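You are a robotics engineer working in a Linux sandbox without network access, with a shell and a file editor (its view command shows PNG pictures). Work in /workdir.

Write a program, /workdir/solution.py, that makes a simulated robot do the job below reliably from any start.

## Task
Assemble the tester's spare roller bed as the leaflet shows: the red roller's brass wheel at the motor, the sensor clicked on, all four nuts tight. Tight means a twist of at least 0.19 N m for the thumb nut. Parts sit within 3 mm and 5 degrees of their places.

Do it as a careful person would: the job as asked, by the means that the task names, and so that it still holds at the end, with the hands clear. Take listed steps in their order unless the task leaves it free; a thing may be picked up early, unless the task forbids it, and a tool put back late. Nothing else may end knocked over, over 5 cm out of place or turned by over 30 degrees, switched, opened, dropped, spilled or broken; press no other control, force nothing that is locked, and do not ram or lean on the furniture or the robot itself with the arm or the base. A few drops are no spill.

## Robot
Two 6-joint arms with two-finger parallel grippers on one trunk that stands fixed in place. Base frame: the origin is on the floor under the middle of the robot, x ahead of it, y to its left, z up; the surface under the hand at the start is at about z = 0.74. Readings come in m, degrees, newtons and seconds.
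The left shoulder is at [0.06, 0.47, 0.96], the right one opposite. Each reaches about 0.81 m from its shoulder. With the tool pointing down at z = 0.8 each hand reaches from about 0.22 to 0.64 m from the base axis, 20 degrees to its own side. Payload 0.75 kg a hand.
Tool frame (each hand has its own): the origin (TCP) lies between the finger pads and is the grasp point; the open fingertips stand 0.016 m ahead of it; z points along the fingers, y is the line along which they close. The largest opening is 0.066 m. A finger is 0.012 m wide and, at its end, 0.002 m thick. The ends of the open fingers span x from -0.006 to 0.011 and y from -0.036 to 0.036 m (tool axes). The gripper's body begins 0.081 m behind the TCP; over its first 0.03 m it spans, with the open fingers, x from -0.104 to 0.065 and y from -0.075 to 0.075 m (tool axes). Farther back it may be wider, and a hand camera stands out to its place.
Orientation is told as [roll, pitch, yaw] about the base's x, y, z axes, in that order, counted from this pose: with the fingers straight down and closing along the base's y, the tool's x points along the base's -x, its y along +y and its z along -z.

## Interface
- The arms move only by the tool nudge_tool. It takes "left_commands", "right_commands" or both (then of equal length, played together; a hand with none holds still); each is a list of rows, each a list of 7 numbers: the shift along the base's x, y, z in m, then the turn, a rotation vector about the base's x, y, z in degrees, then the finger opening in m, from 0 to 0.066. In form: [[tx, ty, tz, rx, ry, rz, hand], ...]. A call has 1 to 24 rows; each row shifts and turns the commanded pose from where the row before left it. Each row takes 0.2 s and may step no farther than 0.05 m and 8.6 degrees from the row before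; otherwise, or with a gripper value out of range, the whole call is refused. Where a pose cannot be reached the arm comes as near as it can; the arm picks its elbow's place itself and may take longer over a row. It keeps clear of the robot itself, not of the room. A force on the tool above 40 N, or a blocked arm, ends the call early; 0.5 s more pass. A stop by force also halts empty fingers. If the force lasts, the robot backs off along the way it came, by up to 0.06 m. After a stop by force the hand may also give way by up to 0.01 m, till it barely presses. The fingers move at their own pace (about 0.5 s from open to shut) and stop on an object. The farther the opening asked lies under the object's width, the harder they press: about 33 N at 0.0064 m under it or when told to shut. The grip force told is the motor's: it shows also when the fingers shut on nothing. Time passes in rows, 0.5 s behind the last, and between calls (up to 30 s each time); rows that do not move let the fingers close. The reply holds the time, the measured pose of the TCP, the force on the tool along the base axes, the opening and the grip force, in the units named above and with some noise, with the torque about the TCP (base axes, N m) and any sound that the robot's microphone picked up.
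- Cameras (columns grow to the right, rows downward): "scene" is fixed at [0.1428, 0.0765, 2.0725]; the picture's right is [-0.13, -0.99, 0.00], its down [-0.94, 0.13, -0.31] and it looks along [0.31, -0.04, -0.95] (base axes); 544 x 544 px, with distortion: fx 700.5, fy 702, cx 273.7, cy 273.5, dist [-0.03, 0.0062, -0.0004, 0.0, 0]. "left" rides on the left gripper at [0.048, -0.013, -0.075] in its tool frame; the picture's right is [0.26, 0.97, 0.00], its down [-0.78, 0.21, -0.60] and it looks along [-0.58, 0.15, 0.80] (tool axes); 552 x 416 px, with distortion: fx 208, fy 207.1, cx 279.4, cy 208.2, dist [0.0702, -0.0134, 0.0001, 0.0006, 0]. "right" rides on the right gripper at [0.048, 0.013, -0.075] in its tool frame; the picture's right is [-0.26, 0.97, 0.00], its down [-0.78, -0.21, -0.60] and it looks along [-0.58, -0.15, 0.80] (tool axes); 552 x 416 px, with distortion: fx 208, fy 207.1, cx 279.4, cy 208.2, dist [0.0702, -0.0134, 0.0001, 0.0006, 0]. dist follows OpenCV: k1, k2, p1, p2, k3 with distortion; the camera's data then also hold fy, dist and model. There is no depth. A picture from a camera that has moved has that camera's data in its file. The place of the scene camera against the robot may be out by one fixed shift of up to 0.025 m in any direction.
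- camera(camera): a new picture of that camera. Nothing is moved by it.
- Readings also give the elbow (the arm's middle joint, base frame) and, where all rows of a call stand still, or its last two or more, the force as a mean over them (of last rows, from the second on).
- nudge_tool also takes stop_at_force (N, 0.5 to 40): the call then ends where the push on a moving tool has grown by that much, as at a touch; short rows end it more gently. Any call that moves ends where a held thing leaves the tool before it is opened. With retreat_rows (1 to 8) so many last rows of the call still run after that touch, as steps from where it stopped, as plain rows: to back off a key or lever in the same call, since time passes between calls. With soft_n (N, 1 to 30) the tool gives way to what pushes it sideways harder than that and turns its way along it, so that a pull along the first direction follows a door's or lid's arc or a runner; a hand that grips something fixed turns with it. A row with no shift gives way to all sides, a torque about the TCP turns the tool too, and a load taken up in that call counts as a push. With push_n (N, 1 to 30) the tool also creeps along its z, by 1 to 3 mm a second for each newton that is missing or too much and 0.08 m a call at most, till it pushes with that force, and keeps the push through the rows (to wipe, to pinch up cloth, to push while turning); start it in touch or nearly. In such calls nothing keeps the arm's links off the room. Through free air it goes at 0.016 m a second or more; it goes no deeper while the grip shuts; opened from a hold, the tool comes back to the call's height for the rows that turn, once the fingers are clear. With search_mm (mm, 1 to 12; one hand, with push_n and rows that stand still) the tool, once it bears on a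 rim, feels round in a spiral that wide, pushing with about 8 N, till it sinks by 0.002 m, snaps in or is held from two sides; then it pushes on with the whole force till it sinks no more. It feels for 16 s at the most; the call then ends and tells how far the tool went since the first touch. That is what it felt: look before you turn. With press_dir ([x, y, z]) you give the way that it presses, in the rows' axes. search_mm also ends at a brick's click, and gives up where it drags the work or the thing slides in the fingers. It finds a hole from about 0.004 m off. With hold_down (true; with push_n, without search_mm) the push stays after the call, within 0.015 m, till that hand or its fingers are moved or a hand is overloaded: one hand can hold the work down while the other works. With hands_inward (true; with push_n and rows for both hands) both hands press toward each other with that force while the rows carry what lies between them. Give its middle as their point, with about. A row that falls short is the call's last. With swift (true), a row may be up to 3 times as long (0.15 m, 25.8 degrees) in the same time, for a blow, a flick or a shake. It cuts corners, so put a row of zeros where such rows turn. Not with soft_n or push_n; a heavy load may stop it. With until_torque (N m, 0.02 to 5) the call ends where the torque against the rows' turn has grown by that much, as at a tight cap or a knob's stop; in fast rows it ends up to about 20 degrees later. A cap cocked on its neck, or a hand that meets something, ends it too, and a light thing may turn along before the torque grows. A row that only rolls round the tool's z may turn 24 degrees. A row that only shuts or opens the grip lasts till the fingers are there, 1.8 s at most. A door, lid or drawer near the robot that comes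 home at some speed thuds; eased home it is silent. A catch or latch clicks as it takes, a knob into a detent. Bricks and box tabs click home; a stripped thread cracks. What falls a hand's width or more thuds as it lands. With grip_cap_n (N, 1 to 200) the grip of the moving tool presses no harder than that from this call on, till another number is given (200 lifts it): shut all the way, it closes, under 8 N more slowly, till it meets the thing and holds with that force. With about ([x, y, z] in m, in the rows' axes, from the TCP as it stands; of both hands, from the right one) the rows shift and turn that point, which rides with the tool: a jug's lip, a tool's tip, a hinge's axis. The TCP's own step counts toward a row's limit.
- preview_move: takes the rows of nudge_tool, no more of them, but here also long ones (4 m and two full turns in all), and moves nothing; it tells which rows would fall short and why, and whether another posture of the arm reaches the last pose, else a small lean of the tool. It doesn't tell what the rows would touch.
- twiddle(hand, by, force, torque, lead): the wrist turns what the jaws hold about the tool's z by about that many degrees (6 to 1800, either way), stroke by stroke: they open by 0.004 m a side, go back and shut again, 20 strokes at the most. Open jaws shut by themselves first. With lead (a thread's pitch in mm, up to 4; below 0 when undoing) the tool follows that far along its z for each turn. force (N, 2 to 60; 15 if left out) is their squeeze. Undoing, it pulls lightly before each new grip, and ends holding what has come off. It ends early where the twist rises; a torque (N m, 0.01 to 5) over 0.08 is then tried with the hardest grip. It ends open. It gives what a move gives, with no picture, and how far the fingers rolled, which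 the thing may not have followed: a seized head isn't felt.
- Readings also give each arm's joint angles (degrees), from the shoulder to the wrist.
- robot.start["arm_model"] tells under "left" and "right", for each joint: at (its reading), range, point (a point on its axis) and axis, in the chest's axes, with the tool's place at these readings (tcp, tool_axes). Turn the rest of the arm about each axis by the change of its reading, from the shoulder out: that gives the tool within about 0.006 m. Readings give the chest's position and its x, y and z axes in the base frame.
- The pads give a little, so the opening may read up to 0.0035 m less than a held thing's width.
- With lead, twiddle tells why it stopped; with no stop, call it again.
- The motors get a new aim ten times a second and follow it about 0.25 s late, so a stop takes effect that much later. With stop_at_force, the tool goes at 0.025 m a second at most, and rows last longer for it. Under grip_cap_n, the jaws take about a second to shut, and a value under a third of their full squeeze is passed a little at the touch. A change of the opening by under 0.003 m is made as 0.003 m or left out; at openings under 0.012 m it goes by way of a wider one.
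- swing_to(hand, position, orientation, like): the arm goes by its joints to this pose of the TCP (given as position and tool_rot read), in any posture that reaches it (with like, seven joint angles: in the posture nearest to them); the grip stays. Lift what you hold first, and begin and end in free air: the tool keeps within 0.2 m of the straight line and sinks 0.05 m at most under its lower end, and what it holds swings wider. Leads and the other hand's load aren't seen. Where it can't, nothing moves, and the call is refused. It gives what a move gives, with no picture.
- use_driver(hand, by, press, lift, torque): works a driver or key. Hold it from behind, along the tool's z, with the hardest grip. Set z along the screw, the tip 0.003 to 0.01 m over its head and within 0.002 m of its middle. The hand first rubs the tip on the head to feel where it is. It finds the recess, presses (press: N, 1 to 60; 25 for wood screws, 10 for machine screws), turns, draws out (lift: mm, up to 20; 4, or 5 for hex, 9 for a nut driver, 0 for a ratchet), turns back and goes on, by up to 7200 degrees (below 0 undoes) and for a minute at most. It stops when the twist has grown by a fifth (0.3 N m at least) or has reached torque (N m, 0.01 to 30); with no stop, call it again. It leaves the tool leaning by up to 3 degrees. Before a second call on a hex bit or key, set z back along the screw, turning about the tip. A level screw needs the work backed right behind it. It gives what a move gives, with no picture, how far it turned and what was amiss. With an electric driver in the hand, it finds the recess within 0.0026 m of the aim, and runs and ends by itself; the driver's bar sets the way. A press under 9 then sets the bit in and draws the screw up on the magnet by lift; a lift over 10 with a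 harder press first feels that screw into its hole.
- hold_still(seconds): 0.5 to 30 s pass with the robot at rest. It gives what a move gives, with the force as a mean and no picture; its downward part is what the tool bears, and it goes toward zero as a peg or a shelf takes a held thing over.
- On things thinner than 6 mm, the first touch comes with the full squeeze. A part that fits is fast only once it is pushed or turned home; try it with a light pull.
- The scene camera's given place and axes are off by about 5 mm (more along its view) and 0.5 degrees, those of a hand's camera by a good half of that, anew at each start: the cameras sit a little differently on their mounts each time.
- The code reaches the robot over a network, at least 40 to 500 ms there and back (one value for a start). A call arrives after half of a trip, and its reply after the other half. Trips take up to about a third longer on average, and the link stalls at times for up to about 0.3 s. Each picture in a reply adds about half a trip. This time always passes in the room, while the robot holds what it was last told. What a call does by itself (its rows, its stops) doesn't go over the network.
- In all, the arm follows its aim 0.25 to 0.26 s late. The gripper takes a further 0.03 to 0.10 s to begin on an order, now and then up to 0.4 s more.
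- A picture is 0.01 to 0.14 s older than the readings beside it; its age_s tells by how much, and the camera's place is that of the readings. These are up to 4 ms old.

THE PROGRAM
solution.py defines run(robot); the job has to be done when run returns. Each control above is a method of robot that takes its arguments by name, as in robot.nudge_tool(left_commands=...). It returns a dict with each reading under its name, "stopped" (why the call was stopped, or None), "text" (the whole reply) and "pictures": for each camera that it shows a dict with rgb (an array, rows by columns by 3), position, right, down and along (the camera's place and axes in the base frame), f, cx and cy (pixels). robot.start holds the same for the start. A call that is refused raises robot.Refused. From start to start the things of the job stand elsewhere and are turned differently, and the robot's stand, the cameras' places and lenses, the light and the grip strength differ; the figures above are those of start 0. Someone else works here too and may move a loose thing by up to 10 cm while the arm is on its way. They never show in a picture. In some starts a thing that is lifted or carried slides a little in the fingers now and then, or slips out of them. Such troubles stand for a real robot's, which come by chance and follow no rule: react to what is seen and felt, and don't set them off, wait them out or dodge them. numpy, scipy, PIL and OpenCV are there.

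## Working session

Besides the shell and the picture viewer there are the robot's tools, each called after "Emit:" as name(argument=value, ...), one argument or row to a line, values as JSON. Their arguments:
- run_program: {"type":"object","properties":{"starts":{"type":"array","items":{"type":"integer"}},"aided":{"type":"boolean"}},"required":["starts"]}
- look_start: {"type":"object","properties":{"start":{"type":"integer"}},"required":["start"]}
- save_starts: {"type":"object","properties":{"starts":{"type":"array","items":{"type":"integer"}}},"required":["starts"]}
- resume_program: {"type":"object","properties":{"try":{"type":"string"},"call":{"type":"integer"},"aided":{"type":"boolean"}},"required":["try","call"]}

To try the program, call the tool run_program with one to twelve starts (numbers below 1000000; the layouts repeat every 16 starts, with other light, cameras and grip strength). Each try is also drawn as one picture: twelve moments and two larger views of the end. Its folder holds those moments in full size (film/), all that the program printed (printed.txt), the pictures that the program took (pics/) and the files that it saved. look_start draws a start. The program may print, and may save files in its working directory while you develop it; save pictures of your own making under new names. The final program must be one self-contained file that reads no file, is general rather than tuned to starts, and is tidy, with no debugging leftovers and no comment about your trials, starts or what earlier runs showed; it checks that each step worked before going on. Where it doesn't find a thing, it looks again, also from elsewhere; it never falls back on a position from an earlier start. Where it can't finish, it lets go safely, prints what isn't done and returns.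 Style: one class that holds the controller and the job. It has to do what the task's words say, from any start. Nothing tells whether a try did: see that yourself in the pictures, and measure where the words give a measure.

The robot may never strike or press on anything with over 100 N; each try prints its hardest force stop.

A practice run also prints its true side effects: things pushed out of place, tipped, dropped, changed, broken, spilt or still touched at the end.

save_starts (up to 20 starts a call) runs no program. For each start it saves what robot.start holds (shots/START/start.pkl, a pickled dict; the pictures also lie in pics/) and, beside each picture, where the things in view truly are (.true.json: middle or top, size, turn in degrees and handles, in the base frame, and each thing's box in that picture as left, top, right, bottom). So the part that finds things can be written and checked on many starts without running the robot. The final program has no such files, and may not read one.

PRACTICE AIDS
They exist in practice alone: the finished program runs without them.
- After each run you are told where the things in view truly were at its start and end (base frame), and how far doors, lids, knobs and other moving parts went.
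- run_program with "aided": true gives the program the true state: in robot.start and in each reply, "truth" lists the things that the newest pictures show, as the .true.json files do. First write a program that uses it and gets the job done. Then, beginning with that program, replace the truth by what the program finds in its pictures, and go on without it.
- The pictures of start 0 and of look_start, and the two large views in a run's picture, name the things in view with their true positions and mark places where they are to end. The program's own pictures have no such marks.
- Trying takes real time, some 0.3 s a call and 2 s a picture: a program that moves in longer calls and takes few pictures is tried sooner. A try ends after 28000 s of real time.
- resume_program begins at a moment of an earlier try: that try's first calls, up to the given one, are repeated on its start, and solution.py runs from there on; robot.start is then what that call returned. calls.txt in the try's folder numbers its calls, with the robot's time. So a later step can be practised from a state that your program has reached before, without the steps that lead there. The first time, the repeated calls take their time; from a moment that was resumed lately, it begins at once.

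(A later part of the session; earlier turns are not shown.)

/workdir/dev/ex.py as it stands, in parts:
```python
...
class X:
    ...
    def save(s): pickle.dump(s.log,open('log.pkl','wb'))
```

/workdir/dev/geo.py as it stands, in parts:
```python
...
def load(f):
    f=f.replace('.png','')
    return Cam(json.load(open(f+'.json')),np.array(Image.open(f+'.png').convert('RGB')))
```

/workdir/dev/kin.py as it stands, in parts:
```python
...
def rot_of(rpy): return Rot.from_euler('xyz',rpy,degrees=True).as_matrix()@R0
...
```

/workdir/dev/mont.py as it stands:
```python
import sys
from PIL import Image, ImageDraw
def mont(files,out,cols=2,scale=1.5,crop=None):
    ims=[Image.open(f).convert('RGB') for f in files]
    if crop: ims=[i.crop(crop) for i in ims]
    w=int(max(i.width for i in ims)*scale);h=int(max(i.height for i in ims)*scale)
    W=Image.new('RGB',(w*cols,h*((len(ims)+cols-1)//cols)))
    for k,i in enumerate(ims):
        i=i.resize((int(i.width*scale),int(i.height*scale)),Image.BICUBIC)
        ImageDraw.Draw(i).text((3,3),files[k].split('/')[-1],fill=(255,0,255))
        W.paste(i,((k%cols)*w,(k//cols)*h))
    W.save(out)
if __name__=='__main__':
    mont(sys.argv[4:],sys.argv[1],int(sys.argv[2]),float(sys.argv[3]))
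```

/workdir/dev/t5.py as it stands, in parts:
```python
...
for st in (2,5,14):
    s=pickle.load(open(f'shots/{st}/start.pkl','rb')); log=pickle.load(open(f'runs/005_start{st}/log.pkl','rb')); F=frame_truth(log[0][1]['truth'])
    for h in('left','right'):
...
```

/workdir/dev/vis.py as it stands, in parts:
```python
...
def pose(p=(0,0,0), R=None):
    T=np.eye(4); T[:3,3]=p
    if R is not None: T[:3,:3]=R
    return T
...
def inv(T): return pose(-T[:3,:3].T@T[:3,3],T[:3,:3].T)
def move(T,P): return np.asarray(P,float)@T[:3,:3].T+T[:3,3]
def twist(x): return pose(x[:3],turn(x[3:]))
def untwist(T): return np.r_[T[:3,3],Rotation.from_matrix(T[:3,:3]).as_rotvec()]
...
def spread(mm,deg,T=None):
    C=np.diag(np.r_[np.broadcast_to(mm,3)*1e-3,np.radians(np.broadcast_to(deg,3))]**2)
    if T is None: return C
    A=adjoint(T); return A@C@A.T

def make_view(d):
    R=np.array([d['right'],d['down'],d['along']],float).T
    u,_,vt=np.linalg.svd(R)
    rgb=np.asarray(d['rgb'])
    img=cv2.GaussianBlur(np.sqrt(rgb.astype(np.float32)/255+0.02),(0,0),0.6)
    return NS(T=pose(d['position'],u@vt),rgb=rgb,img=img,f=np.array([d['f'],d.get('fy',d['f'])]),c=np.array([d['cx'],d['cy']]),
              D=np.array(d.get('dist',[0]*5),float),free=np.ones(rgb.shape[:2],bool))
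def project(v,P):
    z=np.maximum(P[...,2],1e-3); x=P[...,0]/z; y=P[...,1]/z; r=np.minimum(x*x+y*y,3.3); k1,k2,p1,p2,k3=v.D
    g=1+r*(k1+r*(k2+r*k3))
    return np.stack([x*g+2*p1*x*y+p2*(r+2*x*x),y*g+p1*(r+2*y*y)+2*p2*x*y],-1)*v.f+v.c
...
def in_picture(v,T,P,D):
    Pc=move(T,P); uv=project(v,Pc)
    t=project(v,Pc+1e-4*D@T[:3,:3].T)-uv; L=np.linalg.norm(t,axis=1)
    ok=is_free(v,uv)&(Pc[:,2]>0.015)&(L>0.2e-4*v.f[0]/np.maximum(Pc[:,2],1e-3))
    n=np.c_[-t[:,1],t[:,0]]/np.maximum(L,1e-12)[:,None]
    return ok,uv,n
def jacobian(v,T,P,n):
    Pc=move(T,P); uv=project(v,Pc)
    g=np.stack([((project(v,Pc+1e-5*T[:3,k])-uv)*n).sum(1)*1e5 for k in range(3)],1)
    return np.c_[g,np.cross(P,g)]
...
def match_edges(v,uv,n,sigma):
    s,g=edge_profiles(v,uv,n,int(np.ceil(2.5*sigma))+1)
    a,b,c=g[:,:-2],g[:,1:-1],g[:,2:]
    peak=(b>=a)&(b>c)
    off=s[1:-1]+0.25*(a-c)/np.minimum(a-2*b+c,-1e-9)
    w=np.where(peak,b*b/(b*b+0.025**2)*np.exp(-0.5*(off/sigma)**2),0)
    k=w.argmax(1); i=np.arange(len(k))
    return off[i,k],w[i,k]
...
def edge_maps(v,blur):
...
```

View /workdir/pics/a.png

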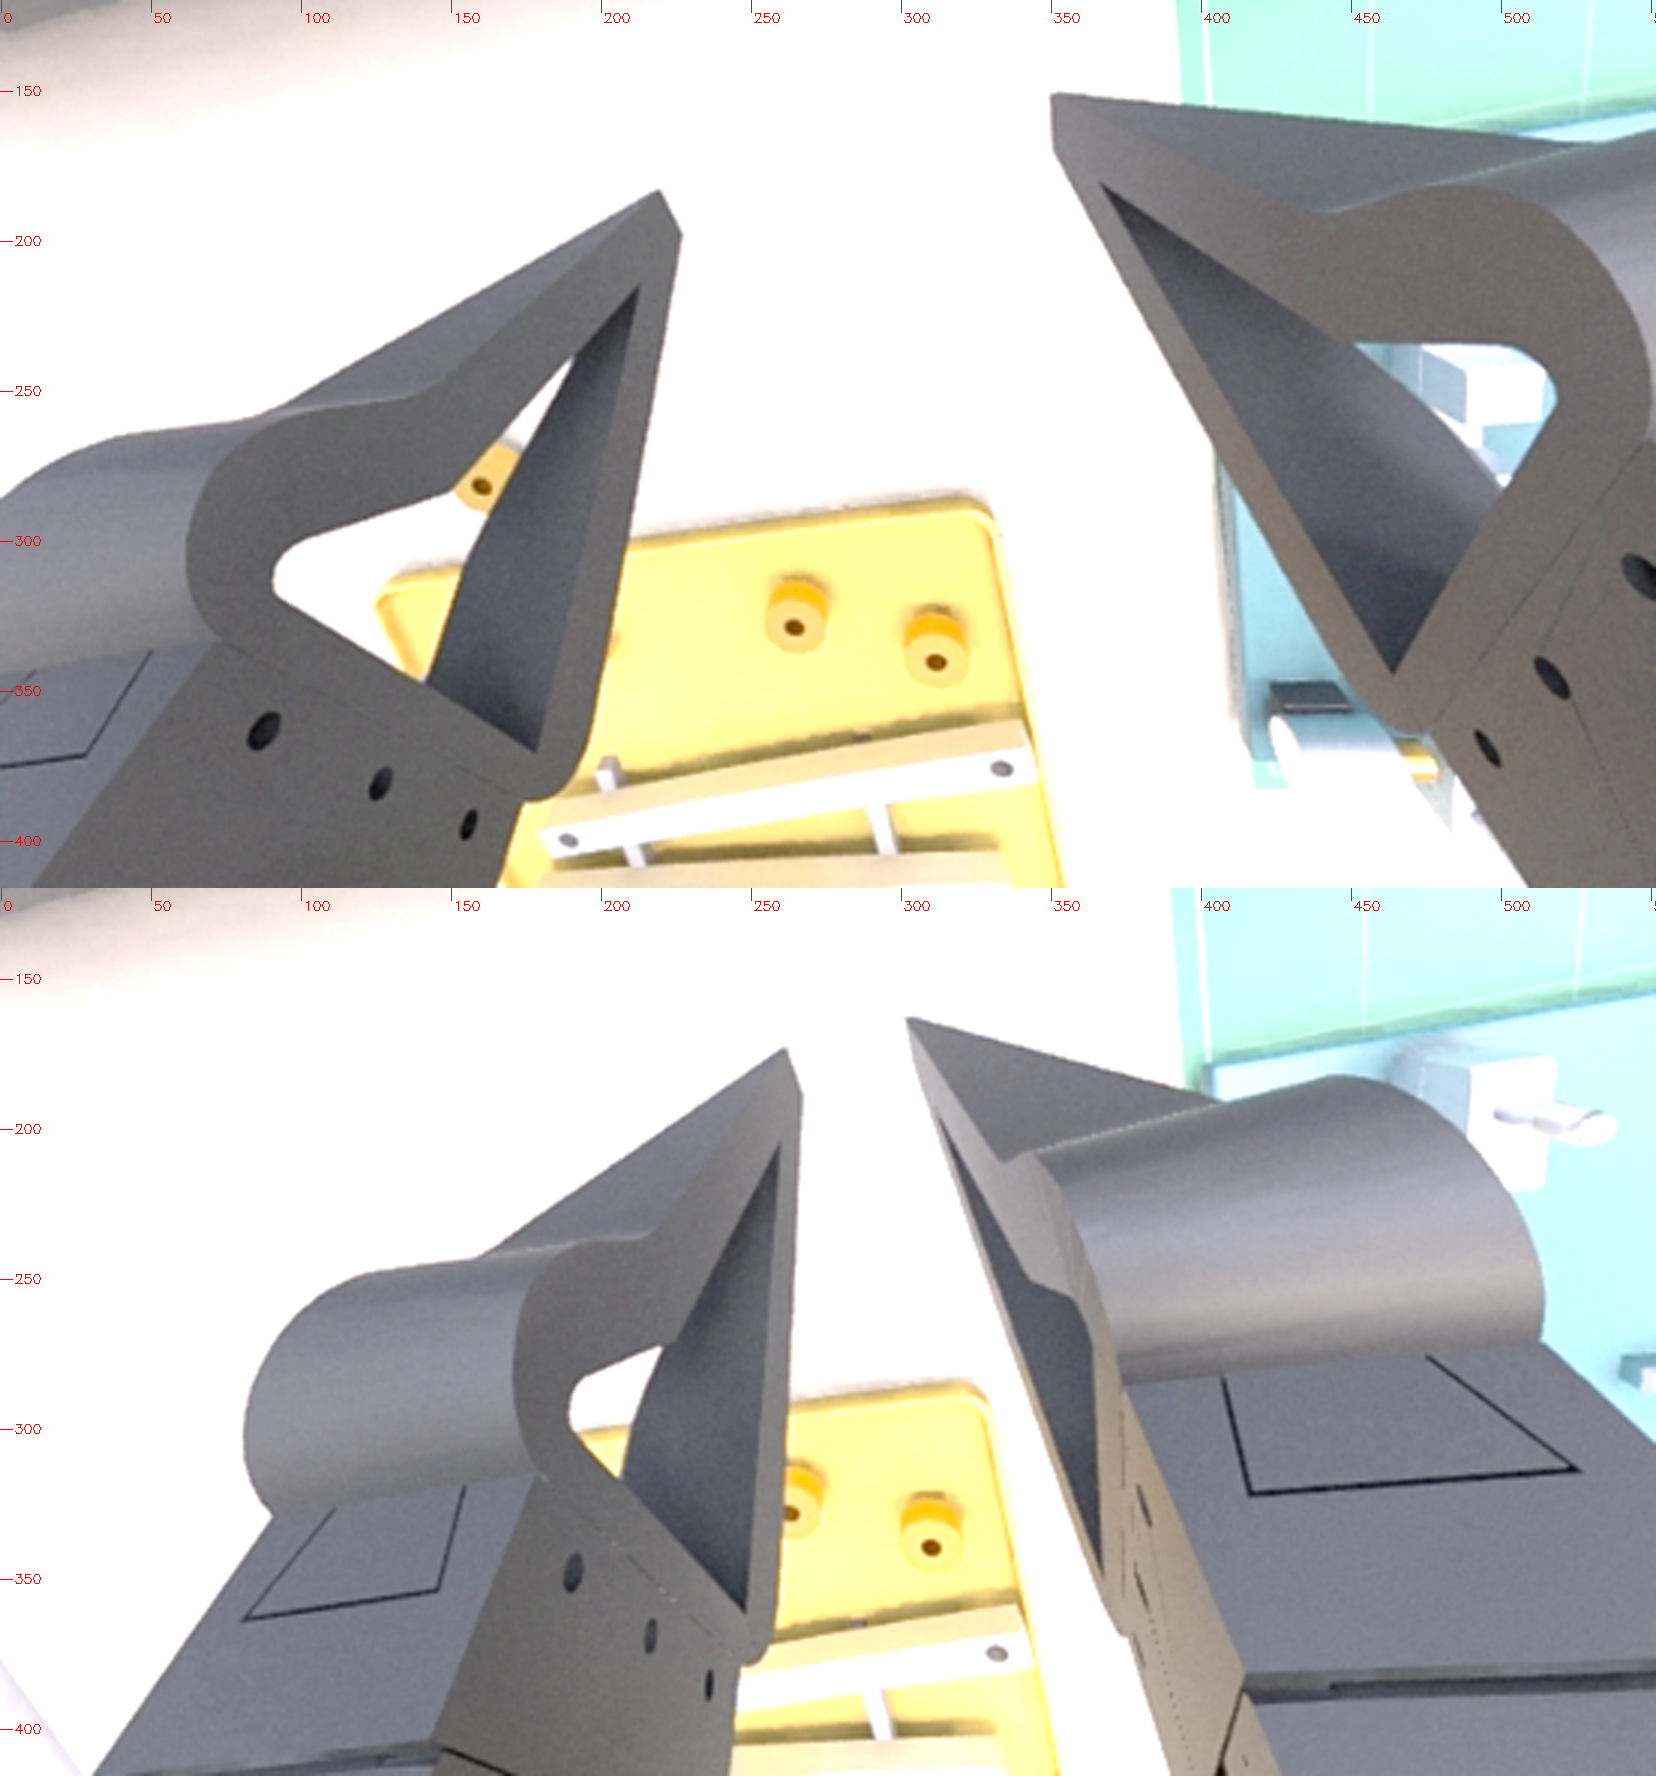

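```bash
cd /workdir; cat > dev/t6.py <<'E'
import sys,pickle; sys.path.insert(0,'/workdir/dev')
from vis import *
from kin import rot_of
from scipy.optimize import least_squares
np.set_printoptions(precision=2,suppress=True,linewidth=220)
log=pickle.load(open('runs/006_start5/log.pkl','rb'))
V=[]
for c,r,l in log[1:17]:
    v=make_view(r['pictures'][c]); tool=pose(l[c+'_position'],rot_of(l[c+'_tool_rot'])); M=inv(tool)@v.T
    print(c,l[c+'_grip_width'],M[:3,3]*1e3,np.round(M[:3,2],4).tolist(),v.f,v.c); V.append((v,M,l[c+'_grip_width']))
d=lambda x,y,k:((x-1)/3,(y-1-888*k)/3+120)
obs={'A':[(0,-1,659,190),(0,1,1052,95),(1,-1,786,1048),(1,1,907,1018)],
'B':[(0,-1,682,233),(0,1,1054,150),(1,-1,802,1093)],
'C':[(0,-1,639,286),(0,1,1100,182),(1,-1,781,1140),(1,1,937,1113)],
'D':[(0,-1,537,752),(0,1,1394,675),(1,-1,746,1612),(1,1,1102,1576)],
'E':[(0,-1,452,491),(0,1,1350,343),(1,-1,677,1340),(1,1,1030,1280)],
'F':[(0,-1,425,397),(0,1,1330,212),(1,-1,645,1236),(1,1,1003,1161)],
'H':[(0,-1,222,642),(0,1,1647,440),(1,-1,538,1474),(1,1,1122,1388)],
'G':[(0,-1,525,803),(0,1,1425,735),(1,-1,742,1667),(1,1,1128,1638)],
'Ho':[(1,-1,272,1516),(1,1,1540,1342)],
'Fo':[(1,-1,478,1257),(1,1,1222,1103)],
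'h1':[(0,-1,263,731),(0,1,1640,575),(1,-1,573,1572),(1,1,1143,1505)],
'h3':[(0,-1,468,824),(0,1,1487,748),(1,-1,709,1685)],
}
for k,o in obs.items():
    def res(x):
        out=[]
        for i,s,u,w in o:
            v,M,g=V[8+3*i]; out+=list(project(v,move(inv(M),[x[0]*1e-3,s*(g/2+x[1]*1e-3),x[2]*1e-3]))-d(u,w,i))
        return out
    r=least_squares(res,[0,0,0]); print(k,r.x,r.fun)
E
python3 dev/t6.py
```

```text
left 0.066 [ 48.21 -12.8  -74.17] [-0.5776, 0.1517, 0.8021] [208.  207.1] [279.4 208.2]
left 0.05 [ 48.15 -12.73 -74.28] [-0.5767, 0.1515, 0.8028] [208.  207.1] [279.4 208.2]
left 0.035 [ 48.52 -13.02 -74.28] [-0.5775, 0.1522, 0.8021] [208.  207.1] [279.4 208.2]
left 0.02 [ 48.45 -12.89 -74.26] [-0.5772, 0.1519, 0.8023] [208.  207.1] [279.4 208.2]
left 0.01 [ 48.44 -12.9  -74.34] [-0.5765, 0.1517, 0.8029] [208.  207.1] [279.4 208.2]
left 0.0 [ 48.54 -13.02 -74.1 ] [-0.5771, 0.1525, 0.8023] [208.  207.1] [279.4 208.2]
left 0.026 [ 48.51 -12.79 -74.09] [-0.5766, 0.1519, 0.8028] [208.  207.1] [279.4 208.2]
left 0.066 [ 48.57 -12.76 -74.13] [-0.5761, 0.1518, 0.8032] [208.  207.1] [279.4 208.2]
right 0.066 [ 48.16  13.67 -73.78] [-0.5773, -0.1539, 0.8019] [208.  207.1] [279.4 208.2]
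right 0.05 [ 48.37  13.16 -73.63] [-0.5766, -0.1534, 0.8025] [208.  207.1] [279.4 208.2]
right 0.035 [ 48.43  13.19 -73.48] [-0.5771, -0.1542, 0.802] [208.  207.1] [279.4 208.2]
right 0.02 [ 48.43  13.29 -73.16] [-0.5776, -0.1537, 0.8017] [208.  207.1] [279.4 208.2]
right 0.01 [ 48.39  13.39 -73.21] [-0.5769, -0.1525, 0.8025] [208.  207.1] [279.4 208.2]
right 0.0 [ 48.32  13.52 -73.15] [-0.5762, -0.1533, 0.8028] [208.  207.1] [279.4 208.2]
right 0.026 [ 48.08  13.43 -73.49] [-0.5775, -0.1539, 0.8017] [208.  207.1] [279.4 208.2]
right 0.066 [ 47.95  13.43 -73.57] [-0.5764, -0.1536, 0.8026] [208.  207.1] [279.4 208.2]
A [-1.94  3.32 33.61] [-0.25 -0.36 -5.21  0.56 -4.63  1.43  1.09  0.27]
B [-15.52   4.83  38.62] [ 0.75 -0.25 -3.76 -0.1  -4.65  2.02]
C [-8.73  4.86 12.39] [-0.22 -0.72 -5.39  1.51 -5.19  2.46  0.77 -1.12]
D [-29.66  10.82 -46.96] [-1.95 -0.64 -9.74 -1.29 -7.92  3.    3.32  2.72]
E [ -0.01  10.22 -32.93] [ -2.67   0.73 -12.71   0.45 -10.21   3.18   4.4    0.55]
F [  9.98  10.2  -27.39] [ -4.04  -1.25 -12.86   1.49  -8.98   2.9    5.31   1.21]
H [ 10.18  12.06 -50.95] [ -5.37  -0.69 -16.53   0.52 -15.13   4.82   6.88   2.06]
G [-32.    11.48 -50.93] [-1.12 -0.02 -8.45 -0.92 -7.94  2.99  2.44  1.52]
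Ho [  6.67  34.89 -48.3 ] [ 0.16  0.92 -0.08 -0.68]
Fo [  8.19  29.76 -22.24] [-0.08 -0.39  0.06  0.32]
h1 [  2.9   11.74 -54.34] [ -3.83  -0.6  -14.27  -0.03 -13.83   4.37   5.4    2.17]
h3 [-29.54  14.75 -52.88] [  1.92  -0.09  -6.21  -0.12 -10.87   3.83]
```

```bash
cd /workdir; cat >> dev/t6.py <<'E'
print()
keys=list(obs)
def res(x):
    out=[]; C=twist(np.r_[x[2:5]*1e-3,np.radians(x[5:8])])
    for j,k in enumerate(keys):
        X=x[8+3*j:11+3*j]
        for i,s,u,w in obs[k]:
            v,M,g=V[8+3*i]; out+=list(project(v,move(inv(M@C),[X[0]*1e-3,s*(x[i]+X[1])*1e-3,X[2]*1e-3]))-d(u,w,i))
    return np.r_[out,x[2:5]/3*.5,x[5:8]/.3*.5,(x[0]-33)*10,(x[9]-0)*10]
r=least_squares(res,np.r_[33,10,np.zeros(6+3*len(keys))]); print(r.x[:8],r.fun.std())
for j,k in enumerate(keys): print(k,r.x[8+3*j:11+3*j])
print(r.fun)
E
python3 dev/t6.py | tail -22; P=runs/006_start5/pics; python3 dev/mont.py pics/a.png 4 0.85 $P/0{30,32,35,37,39,42,44,47}_right.png;
```

```text
G [-32.    11.48 -50.93] [-1.12 -0.02 -8.45 -0.92 -7.94  2.99  2.44  1.52]
Ho [  6.67  34.89 -48.3 ] [ 0.16  0.92 -0.08 -0.68]
Fo [  8.19  29.76 -22.24] [-0.08 -0.39  0.06  0.32]
h1 [  2.9   11.74 -54.34] [ -3.83  -0.6  -14.27  -0.03 -13.83   4.37   5.4    2.17]
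h3 [-29.54  14.75 -52.88] [  1.92  -0.09  -6.21  -0.12 -10.87   3.83]

[33.03  9.68 -1.57  1.35  1.53 -0.03 -0.4  -0.01] 1.240359151015863
A [ 2.89  0.03 20.64]
B [-7.54  0.53 22.48]
C [-3.89  1.88  3.38]
D [-23.16   7.28 -49.09]
E [  3.54   6.68 -36.63]
F [ 12.44   6.67 -31.66]
H [ 12.33   8.36 -52.58]
G [-25.42   7.92 -52.6 ]
Ho [ 13.21  26.71 -52.64]
Fo [ 14.42  22.56 -31.55]
h1 [  5.7    8.13 -55.61]
h3 [-18.1    7.87 -55.73]
[-0.45 -0.2   0.01 -0.83  1.22  0.21 -0.68  0.83  0.04 -0.03  0.64 -1.16  1.22  0.86 -0.03 -0.79  0.75  0.08  0.92  1.23 -0.28 -0.81 -0.88 -2.17 -0.23 -1.96  1.24  1.16  0.8   2.7  -1.55 -0.06 -2.64 -1.22 -0.51  1.2
  1.41  1.02 -2.76 -1.75 -2.7  -0.64  0.9   0.91  2.32  1.88 -1.45 -2.67 -1.5  -1.32 -0.26  1.65  1.11  2.66  0.22 -1.78  1.35 -1.44  1.55  1.08 -0.14  1.43  0.03  0.2  -0.02 -0.15 -0.09 -0.43  0.07  0.35 -0.15 -2.88
  0.28 -1.3   0.54  1.32  0.13  2.44 -0.1  -1.68  0.84 -0.52  1.39  1.69 -0.26  0.22  0.25 -0.04 -0.66 -0.02  0.28  0.28]Traceback (most recent call last):
  File "/workdir/dev/mont.py", line 14, in <module>
    mont(sys.argv[4:],sys.argv[1],int(sys.argv[2]),float(sys.argv[3]))
    ~~~~^^^^^^^^^^^^^^^^^^^^^^^^^^^^^^^^^^^^^^^^^^^^^^^^^^^^^^^^^^^^^^
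  File "/workdir/dev/mont.py", line 4, in mont
    ims=[Image.open(f).convert('RGB') for f in files]
         ~~~~~~~~~~^^^
    fp = builtins.open(filename, "rb")
FileNotFoundError: [Errno 2] No such file or directory: 'runs/006_start5/pics/035_right.png'
```

View /workdir/pics/a.png

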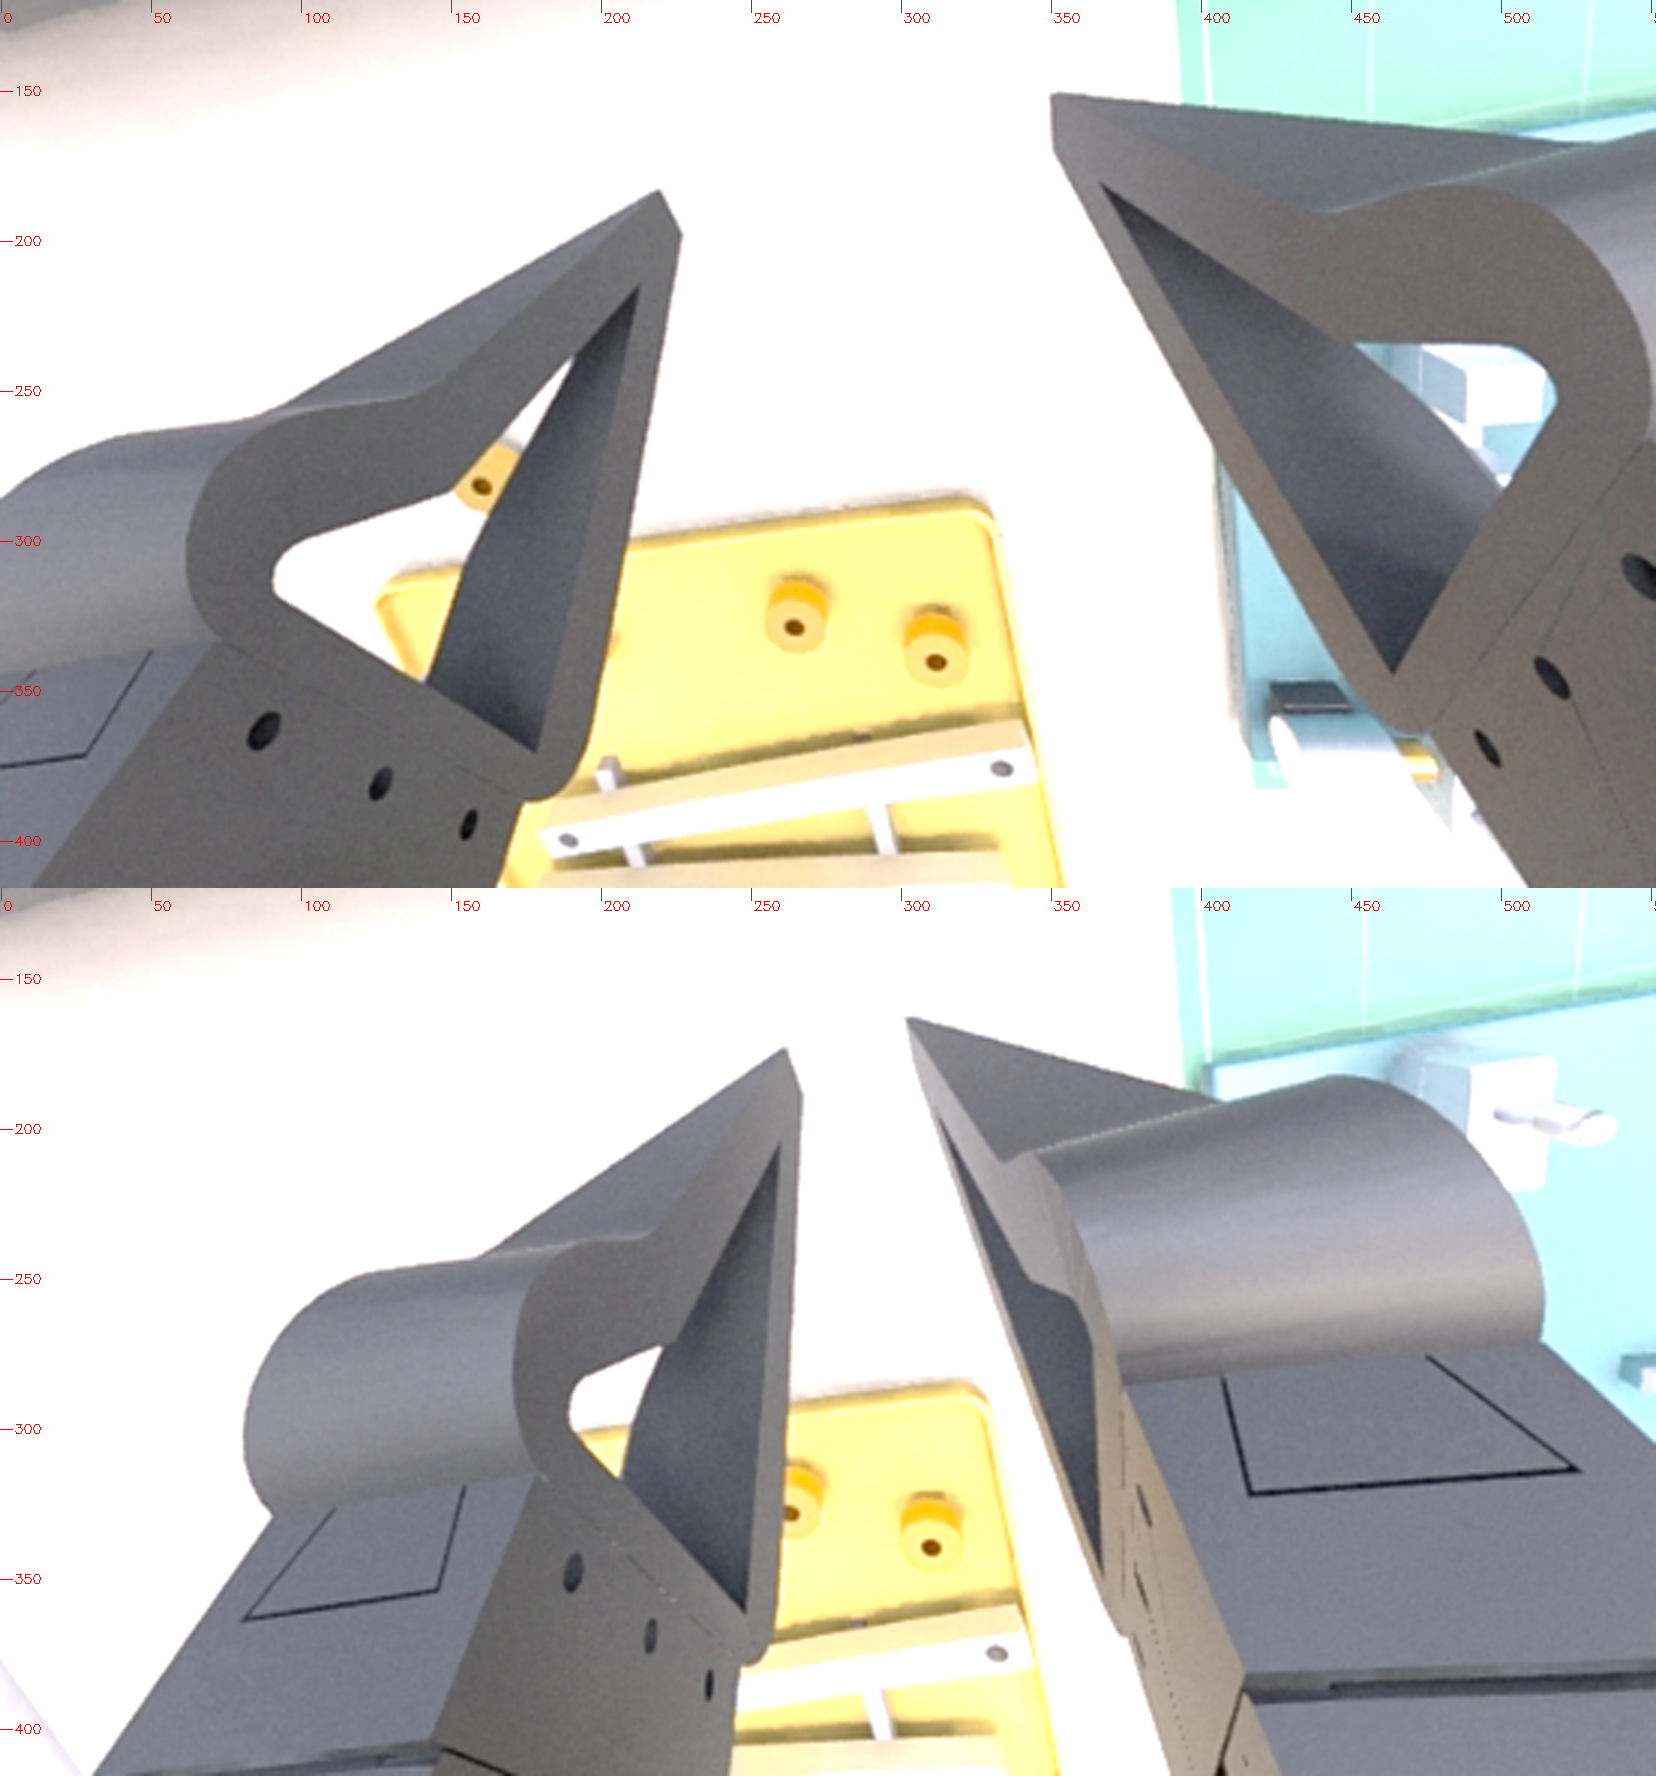

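```bash
cd /workdir; cat > dev/t7.py <<'E'
import sys,pickle; sys.path.insert(0,'/workdir/dev')
from vis import *
from kin import rot_of
from PIL import Image
np.set_printoptions(precision=2,suppress=True,linewidth=220)
def nominal(h):
    s=1 if h=='right' else -1
    R=np.array([[-0.2588*s,0.9659,0],[-0.7754,-0.2078*s,-0.5963],[-0.576,-0.1543*s,0.8027]]).T
    u,_,vt=np.linalg.svd(R); return pose([0.048,0.013*s,-0.075],u@vt)
G=[]
for st in (2,5,11):
    log=pickle.load(open(f'runs/006_start{st}/log.pkl','rb'))
    for k,h in enumerate(('left','right')):
        G.append((st,h,[(make_view(r['pictures'][c]),l[c+'_grip_width']) for c,r,l in log[1+8*k:9+8*k]]))
Ms={'left':[],'right':[]}
for st in range(16):
    s=pickle.load(open(f'shots/{st}/start.pkl','rb'))
    for h in('left','right'):
        v=make_view(s['pictures'][h]); Ms[h].append(untwist(inv(nominal(h))@inv(pose(s[h+'_position'],rot_of(s[h+'_tool_rot'])))@v.T))
        if st not in(2,5,11): G.append((st,h,[(v,0.066)]))
for h in Ms: print(h,np.mean(Ms[h],0)*1e3,np.std(Ms[h],0)*1e3)
PT=dict(A=(2.9,0,20.6),B=(-7.5,.5,22.5),C=(-3.9,1.9,3.4),D=(-23.2,7.3,-49.1),E=(3.5,6.7,-36.6),G=(-26,7.3,-46),Fo=(14.4,22.6,-31.5),W=(5,8,-49.5))
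ED=[('A','B',.15,.85),('B','G',.04,.95),('A','Fo',.04,.8),('C','E',.1,.9),('C','D',.1,.9),('W','D',.25,.9)]
K=list(PT); X=np.r_[np.ravel([PT[k] for k in K]),0,0,0,0]; X0=X.copy()
def edges(X,g):
    P=[];D=[]; Q=dict(zip(K,X[:-4].reshape(-1,3)))
    for s in(-1,1):
        for a,b,t0,t1 in ED:
            t=np.linspace(t0,t1,6 if b=='B' else 14); p=Q[a]+np.outer(t,Q[b]-Q[a]); d=(Q[b]-Q[a])*[1,s,1]
            P.append(p*[1,s,1]*1e-3+[s*X[-4]*1e-3,s*g/2*(1+X[-2]*.01),s*X[-3]*1e-3]); D+=[d/np.linalg.norm(d)]*len(t)
    return np.concatenate(P),np.array(D)
C=spread(2.5,.3); W=np.linalg.inv(C)
Ts=[inv(nominal(h)) for st,h,V in G]
# coarse start
for i,(st,h,V) in enumerate(G):
    best=None; rng=np.random.default_rng(0); v,g=V[0]; E=edge_maps(v,3); P,D=edges(X,g); T0=Ts[i]
    ok,uv,n=in_picture(v,T0,P,D); ch=np.rint(np.arctan2(n[:,1],n[:,0])*8/np.pi).astype(int)%8
    Z=rng.normal(size=(4000,3))*0.004; j=np.rint(project(v,move(T0,P+Z[:,None]))).astype(int)
    sc=E[ch,np.clip(j[...,1],0,415),np.clip(j[...,0],0,551)].mean(1); Ts[i]=T0@pose(Z[sc.argmax()])
for sg in (4,3,3,2,2,1.5,1,1,1,.7,.7,.7):
    S=np.eye(len(X))*0.02; b=-(X-X0)*0.02; keep=[]; sc=[]
    for i,(st,h,V) in enumerate(G):
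        T=Ts[i]; H=W*.25; g_=-W@untwist(nominal(h)@T)*.25; B=np.zeros((6,len(X)))
        for v,g in V:
            P,D=edges(X,g); ok,uv,n=in_picture(v,T,P,D)
            if g<0.03: ok&=np.tile(np.r_[np.ones(34),np.zeros(42)],2)>0
            if g<0.015: continue
            r,w=match_edges(v,uv[ok],n[ok],sg); Jm=jacobian(v,T,P[ok],n[ok]); sc.append(w.mean())
            Gm=np.stack([((edges(X+0.01*e,g)[0]-P)[ok]*Jm[:,:3]).sum(1)/0.01 for e in np.eye(len(X))],1)
            H=H+Jm.T@(Jm*w[:,None]); g_=g_+Jm.T@(w*r); B+=Jm.T@(Gm*w[:,None]); S+=Gm.T@(Gm*w[:,None]); b+=Gm.T@(w*r)
        Hi=np.linalg.inv(H); S-=B.T@Hi@B; b-=B.T@Hi@g_; keep.append((Hi,g_,B))
    d=np.linalg.solve(S,b); X+=d
    for i,k in enumerate(keep): Ts[i]=Ts[i]@twist(k[0]@(k[1]-k[2]@d))
    print(sg,np.mean(sc),X[-4:])
for k,p in zip(K,X[:-4].reshape(-1,3)): print(k,p)
Er=np.array([untwist(inv(nominal(h))@inv(T)) for (st,h,V),T in zip(G,Ts)]); Er[:,:3]*=1e3; Er[:,3:]=np.degrees(Er[:,3:])
for (st,h,V),e in list(zip(G,Er))[:12]: print(st,h,e)
print(Er.mean(0),Er.std(0))
ims=[]
for i,j in((0,0),(1,2),(3,0),(3,3)):
    v,g=G[i][2][j]; im=cv2.resize((np.clip(v.rgb/200,0,1)**.6*255).astype(np.uint8),None,fx=2,fy=2,interpolation=cv2.INTER_CUBIC)
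    for p in project(v,move(Ts[i],edges(X,g)[0])): cv2.circle(im,tuple(np.rint(((p+.5)*2-.5)*16).astype(int)),20,(255,0,0),-1,cv2.LINE_AA,4)
    ims.append(im[240:])
Image.fromarray(np.vstack([np.hstack(ims[:2]),np.hstack(ims[2:])])).save('pics/a.png')
pickle.dump((X,[(st,h,T) for (st,h,V),T in zip(G,Ts)]),open('dev/fing.pkl','wb'))
E
time python3 dev/t7.py
```

```text
left [ 0.14 -0.62  0.45 -0.45 -1.36  2.08] [0.25 0.27 0.19 0.93 0.97 1.15]
right [-0.16 -1.01  0.65 -0.32  1.65 -2.88] [0.72 0.29 0.22 0.74 1.06 0.93]
4 0.7845318114106831 [-0.16 -0.    3.49  0.  ]
3 0.817221662384804 [-0.11 -0.01  3.32  0.  ]
3 0.857144468064624 [-0.03 -0.03  2.98  0.  ]
2 0.8557341227248321 [ 0.   -0.04  2.98  0.  ]
2 0.866682630186432 [ 0.02 -0.04  3.19  0.  ]
1.5 0.8620937460220202 [ 0.02 -0.04  3.21  0.  ]
1 0.8360203955270413 [ 0.02 -0.05  3.17  0.  ]
1 0.8409469494689125 [ 0.02 -0.05  3.15  0.  ]
1 0.8447775794864293 [ 0.02 -0.05  3.14  0.  ]
0.7 0.8143921871942175 [ 0.03 -0.05  3.11  0.  ]
0.7 0.8200271867665042 [ 0.03 -0.05  3.09  0.  ]
0.7 0.823429988777805 [ 0.03 -0.06  3.08  0.  ]
A [ 5.93  0.4  20.71]
B [-4.1  -0.04 19.31]
C [-0.79  2.06  1.41]
D [-20.53   7.45 -54.21]
E [  6.92   5.66 -35.99]
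G [-27.49   6.48 -45.57]
Fo [ 15.56  24.64 -30.25]
W [  5.02   7.8  -54.13]
2 left [ 0.06  0.63  0.62 -0.38 -0.23  0.15]
2 right [-0.77  2.5  -0.07 -0.1   0.13  0.27]
5 left [ 2.89  0.35 -1.88 -0.04  0.21 -0.13]
5 right [-2.52 -0.87 -5.08 -0.32  0.06 -0.09]
11 left [ 1.02 -2.32 -0.64 -0.06  0.06  0.15]
11 right [-1.65 -1.95  2.47  0.01  0.24 -0.23]
0 left [ 0.82  0.66  0.96 -0.05 -0.16  0.03]
0 right [ 2.34  0.31  2.58  0.65  0.01 -0.24]
1 left [ 0.07 -0.31 -2.59 -0.38  0.02  0.14]
1 right [ 1.78  2.19 -0.18 -0.23  0.1  -0.01]
3 left [ 0.55 -3.11 -1.31 -0.47  0.21  0.23]
3 right [0.72 0.82 0.91 0.39 0.04 0.12]
[ 0.19  0.07  0.31 -0.    0.09  0.08] [1.74 2.05 2.87 0.34 0.25 0.25]
real	0m17.791s
user	0m16.766s
sys	0m0.992s
```

View /workdir/pics/a.png

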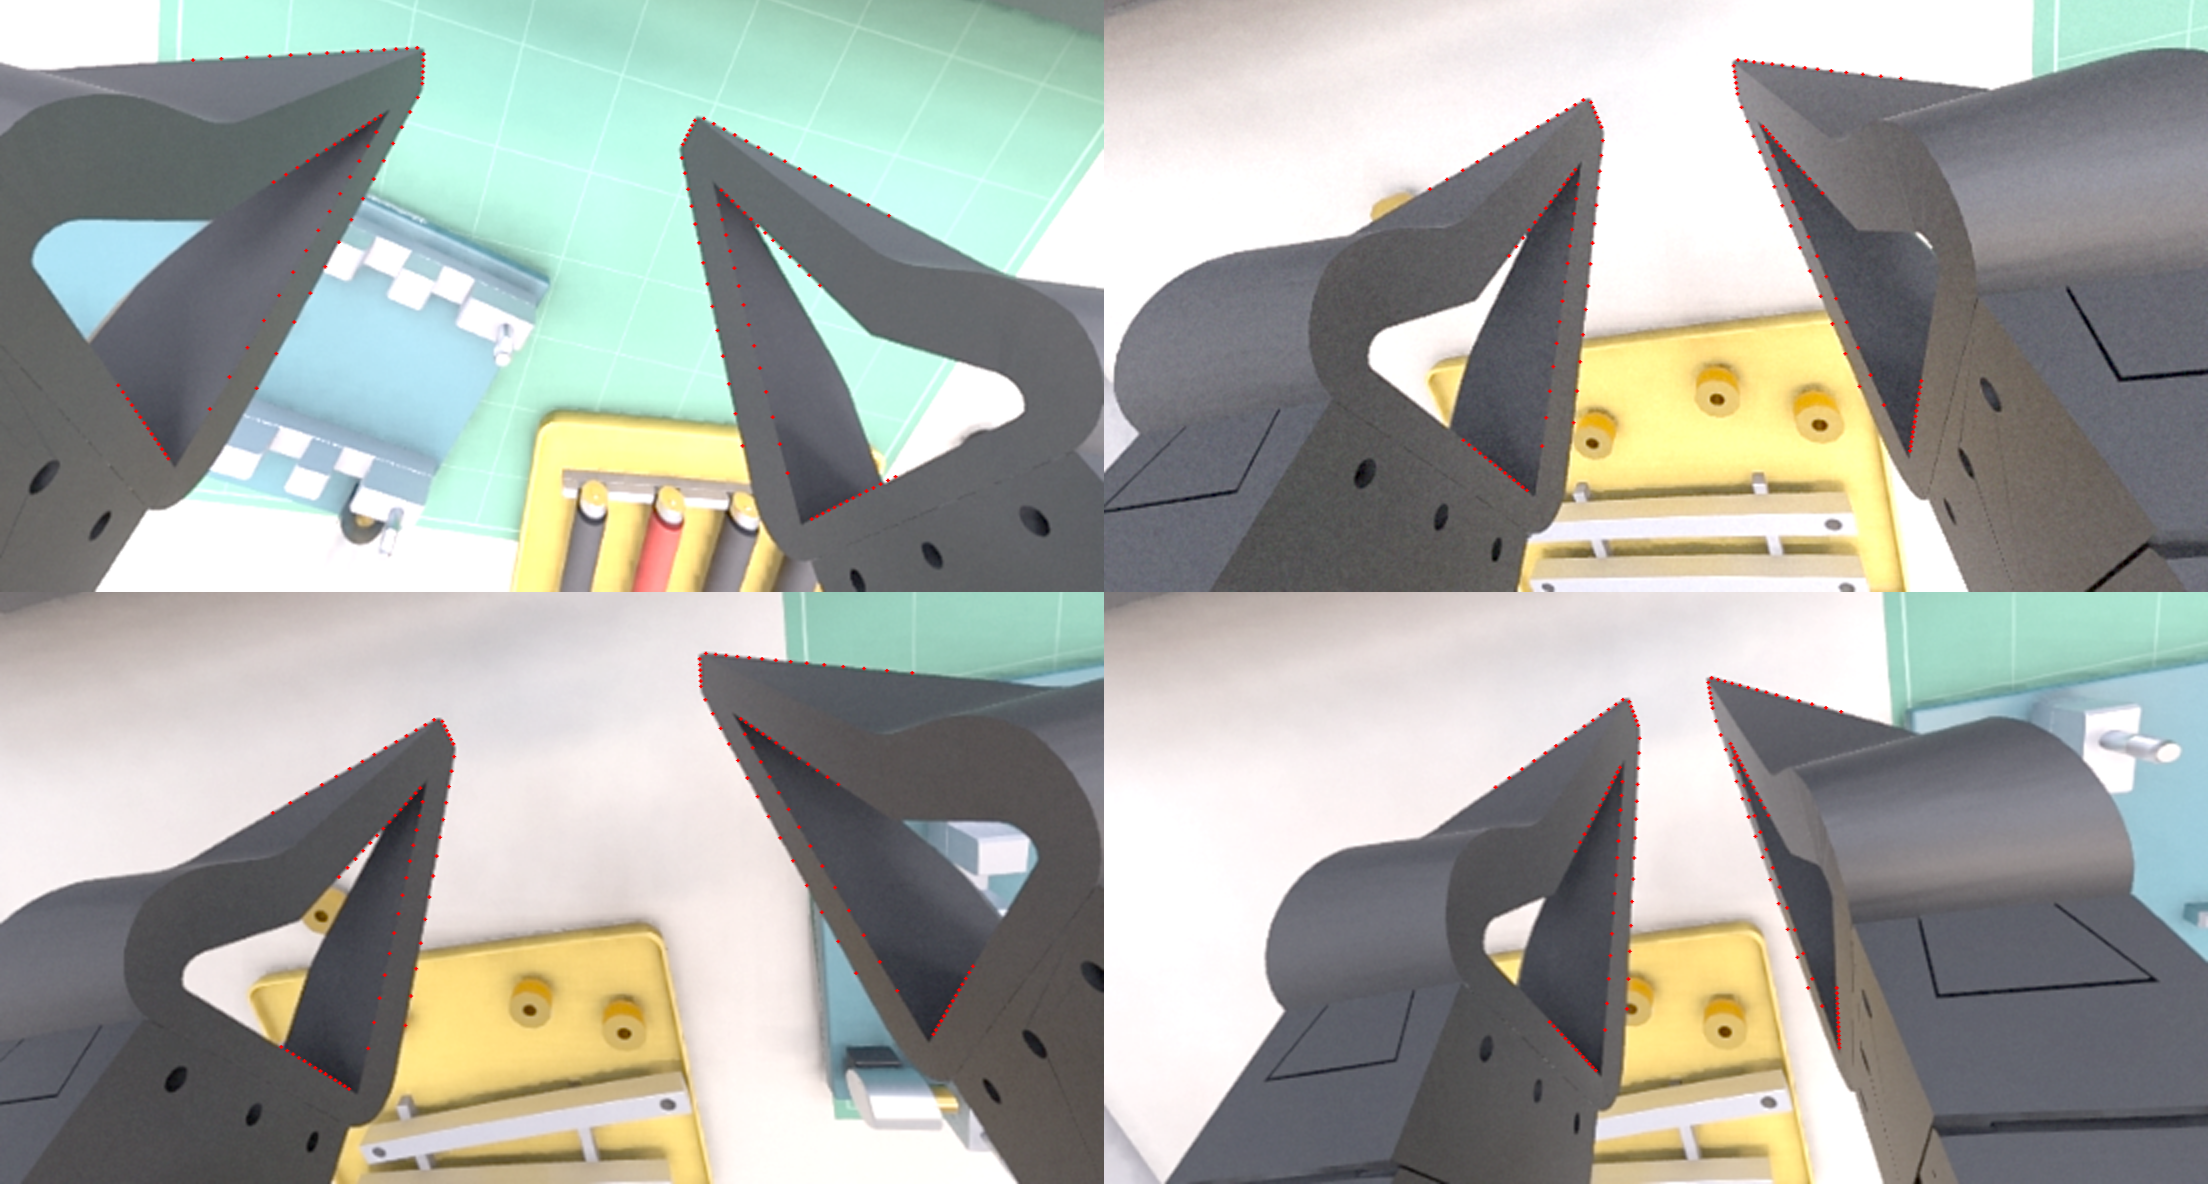

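```bash
cd /workdir; python3 - <<'E'
s=open('dev/t7.py').read()
s=s.replace("PT=dict(A=(2.9,0,20.6),B=(-7.5,.5,22.5),C=(-3.9,1.9,3.4),D=(-23.2,7.3,-49.1),E=(3.5,6.7,-36.6),G=(-26,7.3,-46),Fo=(14.4,22.6,-31.5),W=(5,8,-49.5))",
"PT=dict(A=(7.1,0.3,17.8),B=(-2.6,0,16.5),C=(.6,2,-0.8),D=(-18.5,7.3,-54.8),E=(8.1,5.5,-37.1),G=(-22,7.0,-46),Fo=(16.5,23.9,-31.5),W=(6.3,7.6,-54.7),B2=(-11.5,3.2,-12))")
s=s.replace("('B','G',.04,.95)","('B','B2',.06,.95)").replace("('W','D',.25,.9)]","('W','D',.25,.9),('B2','G',.05,.95)]").replace("X[-2]*.01","X[-2]*.0").replace("np.r_[np.ones(34),np.zeros(42)]","np.r_[np.ones(34),np.zeros(42),np.ones(14)]")
s=s.replace("for sg in (4,3,3,","for sg in (3,3,")
open('dev/t7.py','w').write(s)
E
time python3 dev/t7.py | tail -24; python3 dev/t5.py | grep ' 0 rms'
```

```text
0.7 0.8982671567266647 [ 0.02 -0.05  0.    0.  ]
0.7 0.8983103440920288 [ 0.02 -0.05  0.    0.  ]
A [ 7.68  0.38 17.  ]
B [-2.14 -0.03 15.79]
C [ 1.01  2.05 -1.47]
D [-18.32   7.29 -55.62]
E [  8.35   5.42 -37.05]
G [-24.28   6.11 -45.31]
Fo [ 16.72  23.62 -31.54]
W [  6.3    7.55 -55.66]
B2 [-11.88   2.71 -10.82]
2 left [ 0.48  1.02 -0.31 -0.26 -0.19  0.18]
2 right [-1.17  2.85 -0.98  0.03  0.09  0.25]
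5 left [ 3.25  0.75 -2.75  0.08  0.24 -0.09]
5 right [-2.89 -0.42 -5.84 -0.2   0.04 -0.13]
11 left [ 1.43 -1.86 -1.53  0.05  0.09  0.18]
11 right [-1.95 -1.87  2.13  0.01  0.18 -0.23]
0 left [ 1.26  1.08  0.04  0.08 -0.15  0.06]
0 right [ 1.61 -0.58  3.23  0.27  0.4   0.07]
1 left [ 0.48  0.13 -3.39 -0.26  0.05  0.17]
1 right [ 1.28  2.59 -1.08 -0.09  0.08 -0.04]
3 left [ 0.97 -2.52 -2.2  -0.29  0.24  0.26]
3 right [ 0.25  1.23 -0.02  0.52  0.02  0.1 ]
[ 0.23  0.07  0.11 -0.02  0.1   0.09] [1.82 1.71 3.29 0.19 0.15 0.19]
2 l 0 rms [0.36 0.42 0.69 0.14 0.13 0.06] off [-0.56  0.38  0.06  2.16 -1.44  0.14] cam [ 0.29  0.16 -1.41] [-0.01 -0.32 -0.  ] F [ 2.97  3.74 -5.18]
2 r 0 rms [0.46 0.5  0.75 0.17 0.19 0.06] off [ 0.36  0.61 -0.67 -2.21  1.84  2.07] cam [-0.3  -1.06 -2.75] [-0.22 -0.02  0.02] F [ 1.68 -0.72 -3.71]
5 l 0 rms [0.42 0.42 0.67 0.15 0.16 0.05] off [-1.16 -0.13  0.64  3.72 -2.19  3.39] cam [ 3.25  3.05 -2.95] [-0.04  0.11 -0.03] F [-3.64  3.86 -4.4 ]
5 r 0 rms [0.53 0.39 0.91 0.24 0.3  0.1 ] off [-0.55 -0.05  0.49  0.02  1.08 -0.94] cam [ 5.16 -1.71 -4.89] [ 0.01 -0.15 -0.01] F [ 1.67  1.73 -3.53]
14 l 0 rms [0.62 0.44 0.76 0.15 0.17 0.1 ] off [ 1.94  0.36  0.08 -5.08 -1.31  0.7 ] cam [ 4.17 -0.66 -2.26] [ 0.   -0.2  -0.01] F [ 0.1   0.91 -2.81]
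14 r 0 rms [0.59 0.4  0.56 0.16 0.22 0.1 ] off [-0.26  0.02 -0.3   2.16 -2.08 -3.91] cam [ 4.73  2.02 -5.31] [-0.02 -0.05 -0.04] F [ 4.33  5.29 -1.92]
real	0m16.716s
user	0m16.223s
sys	0m0.686s
```

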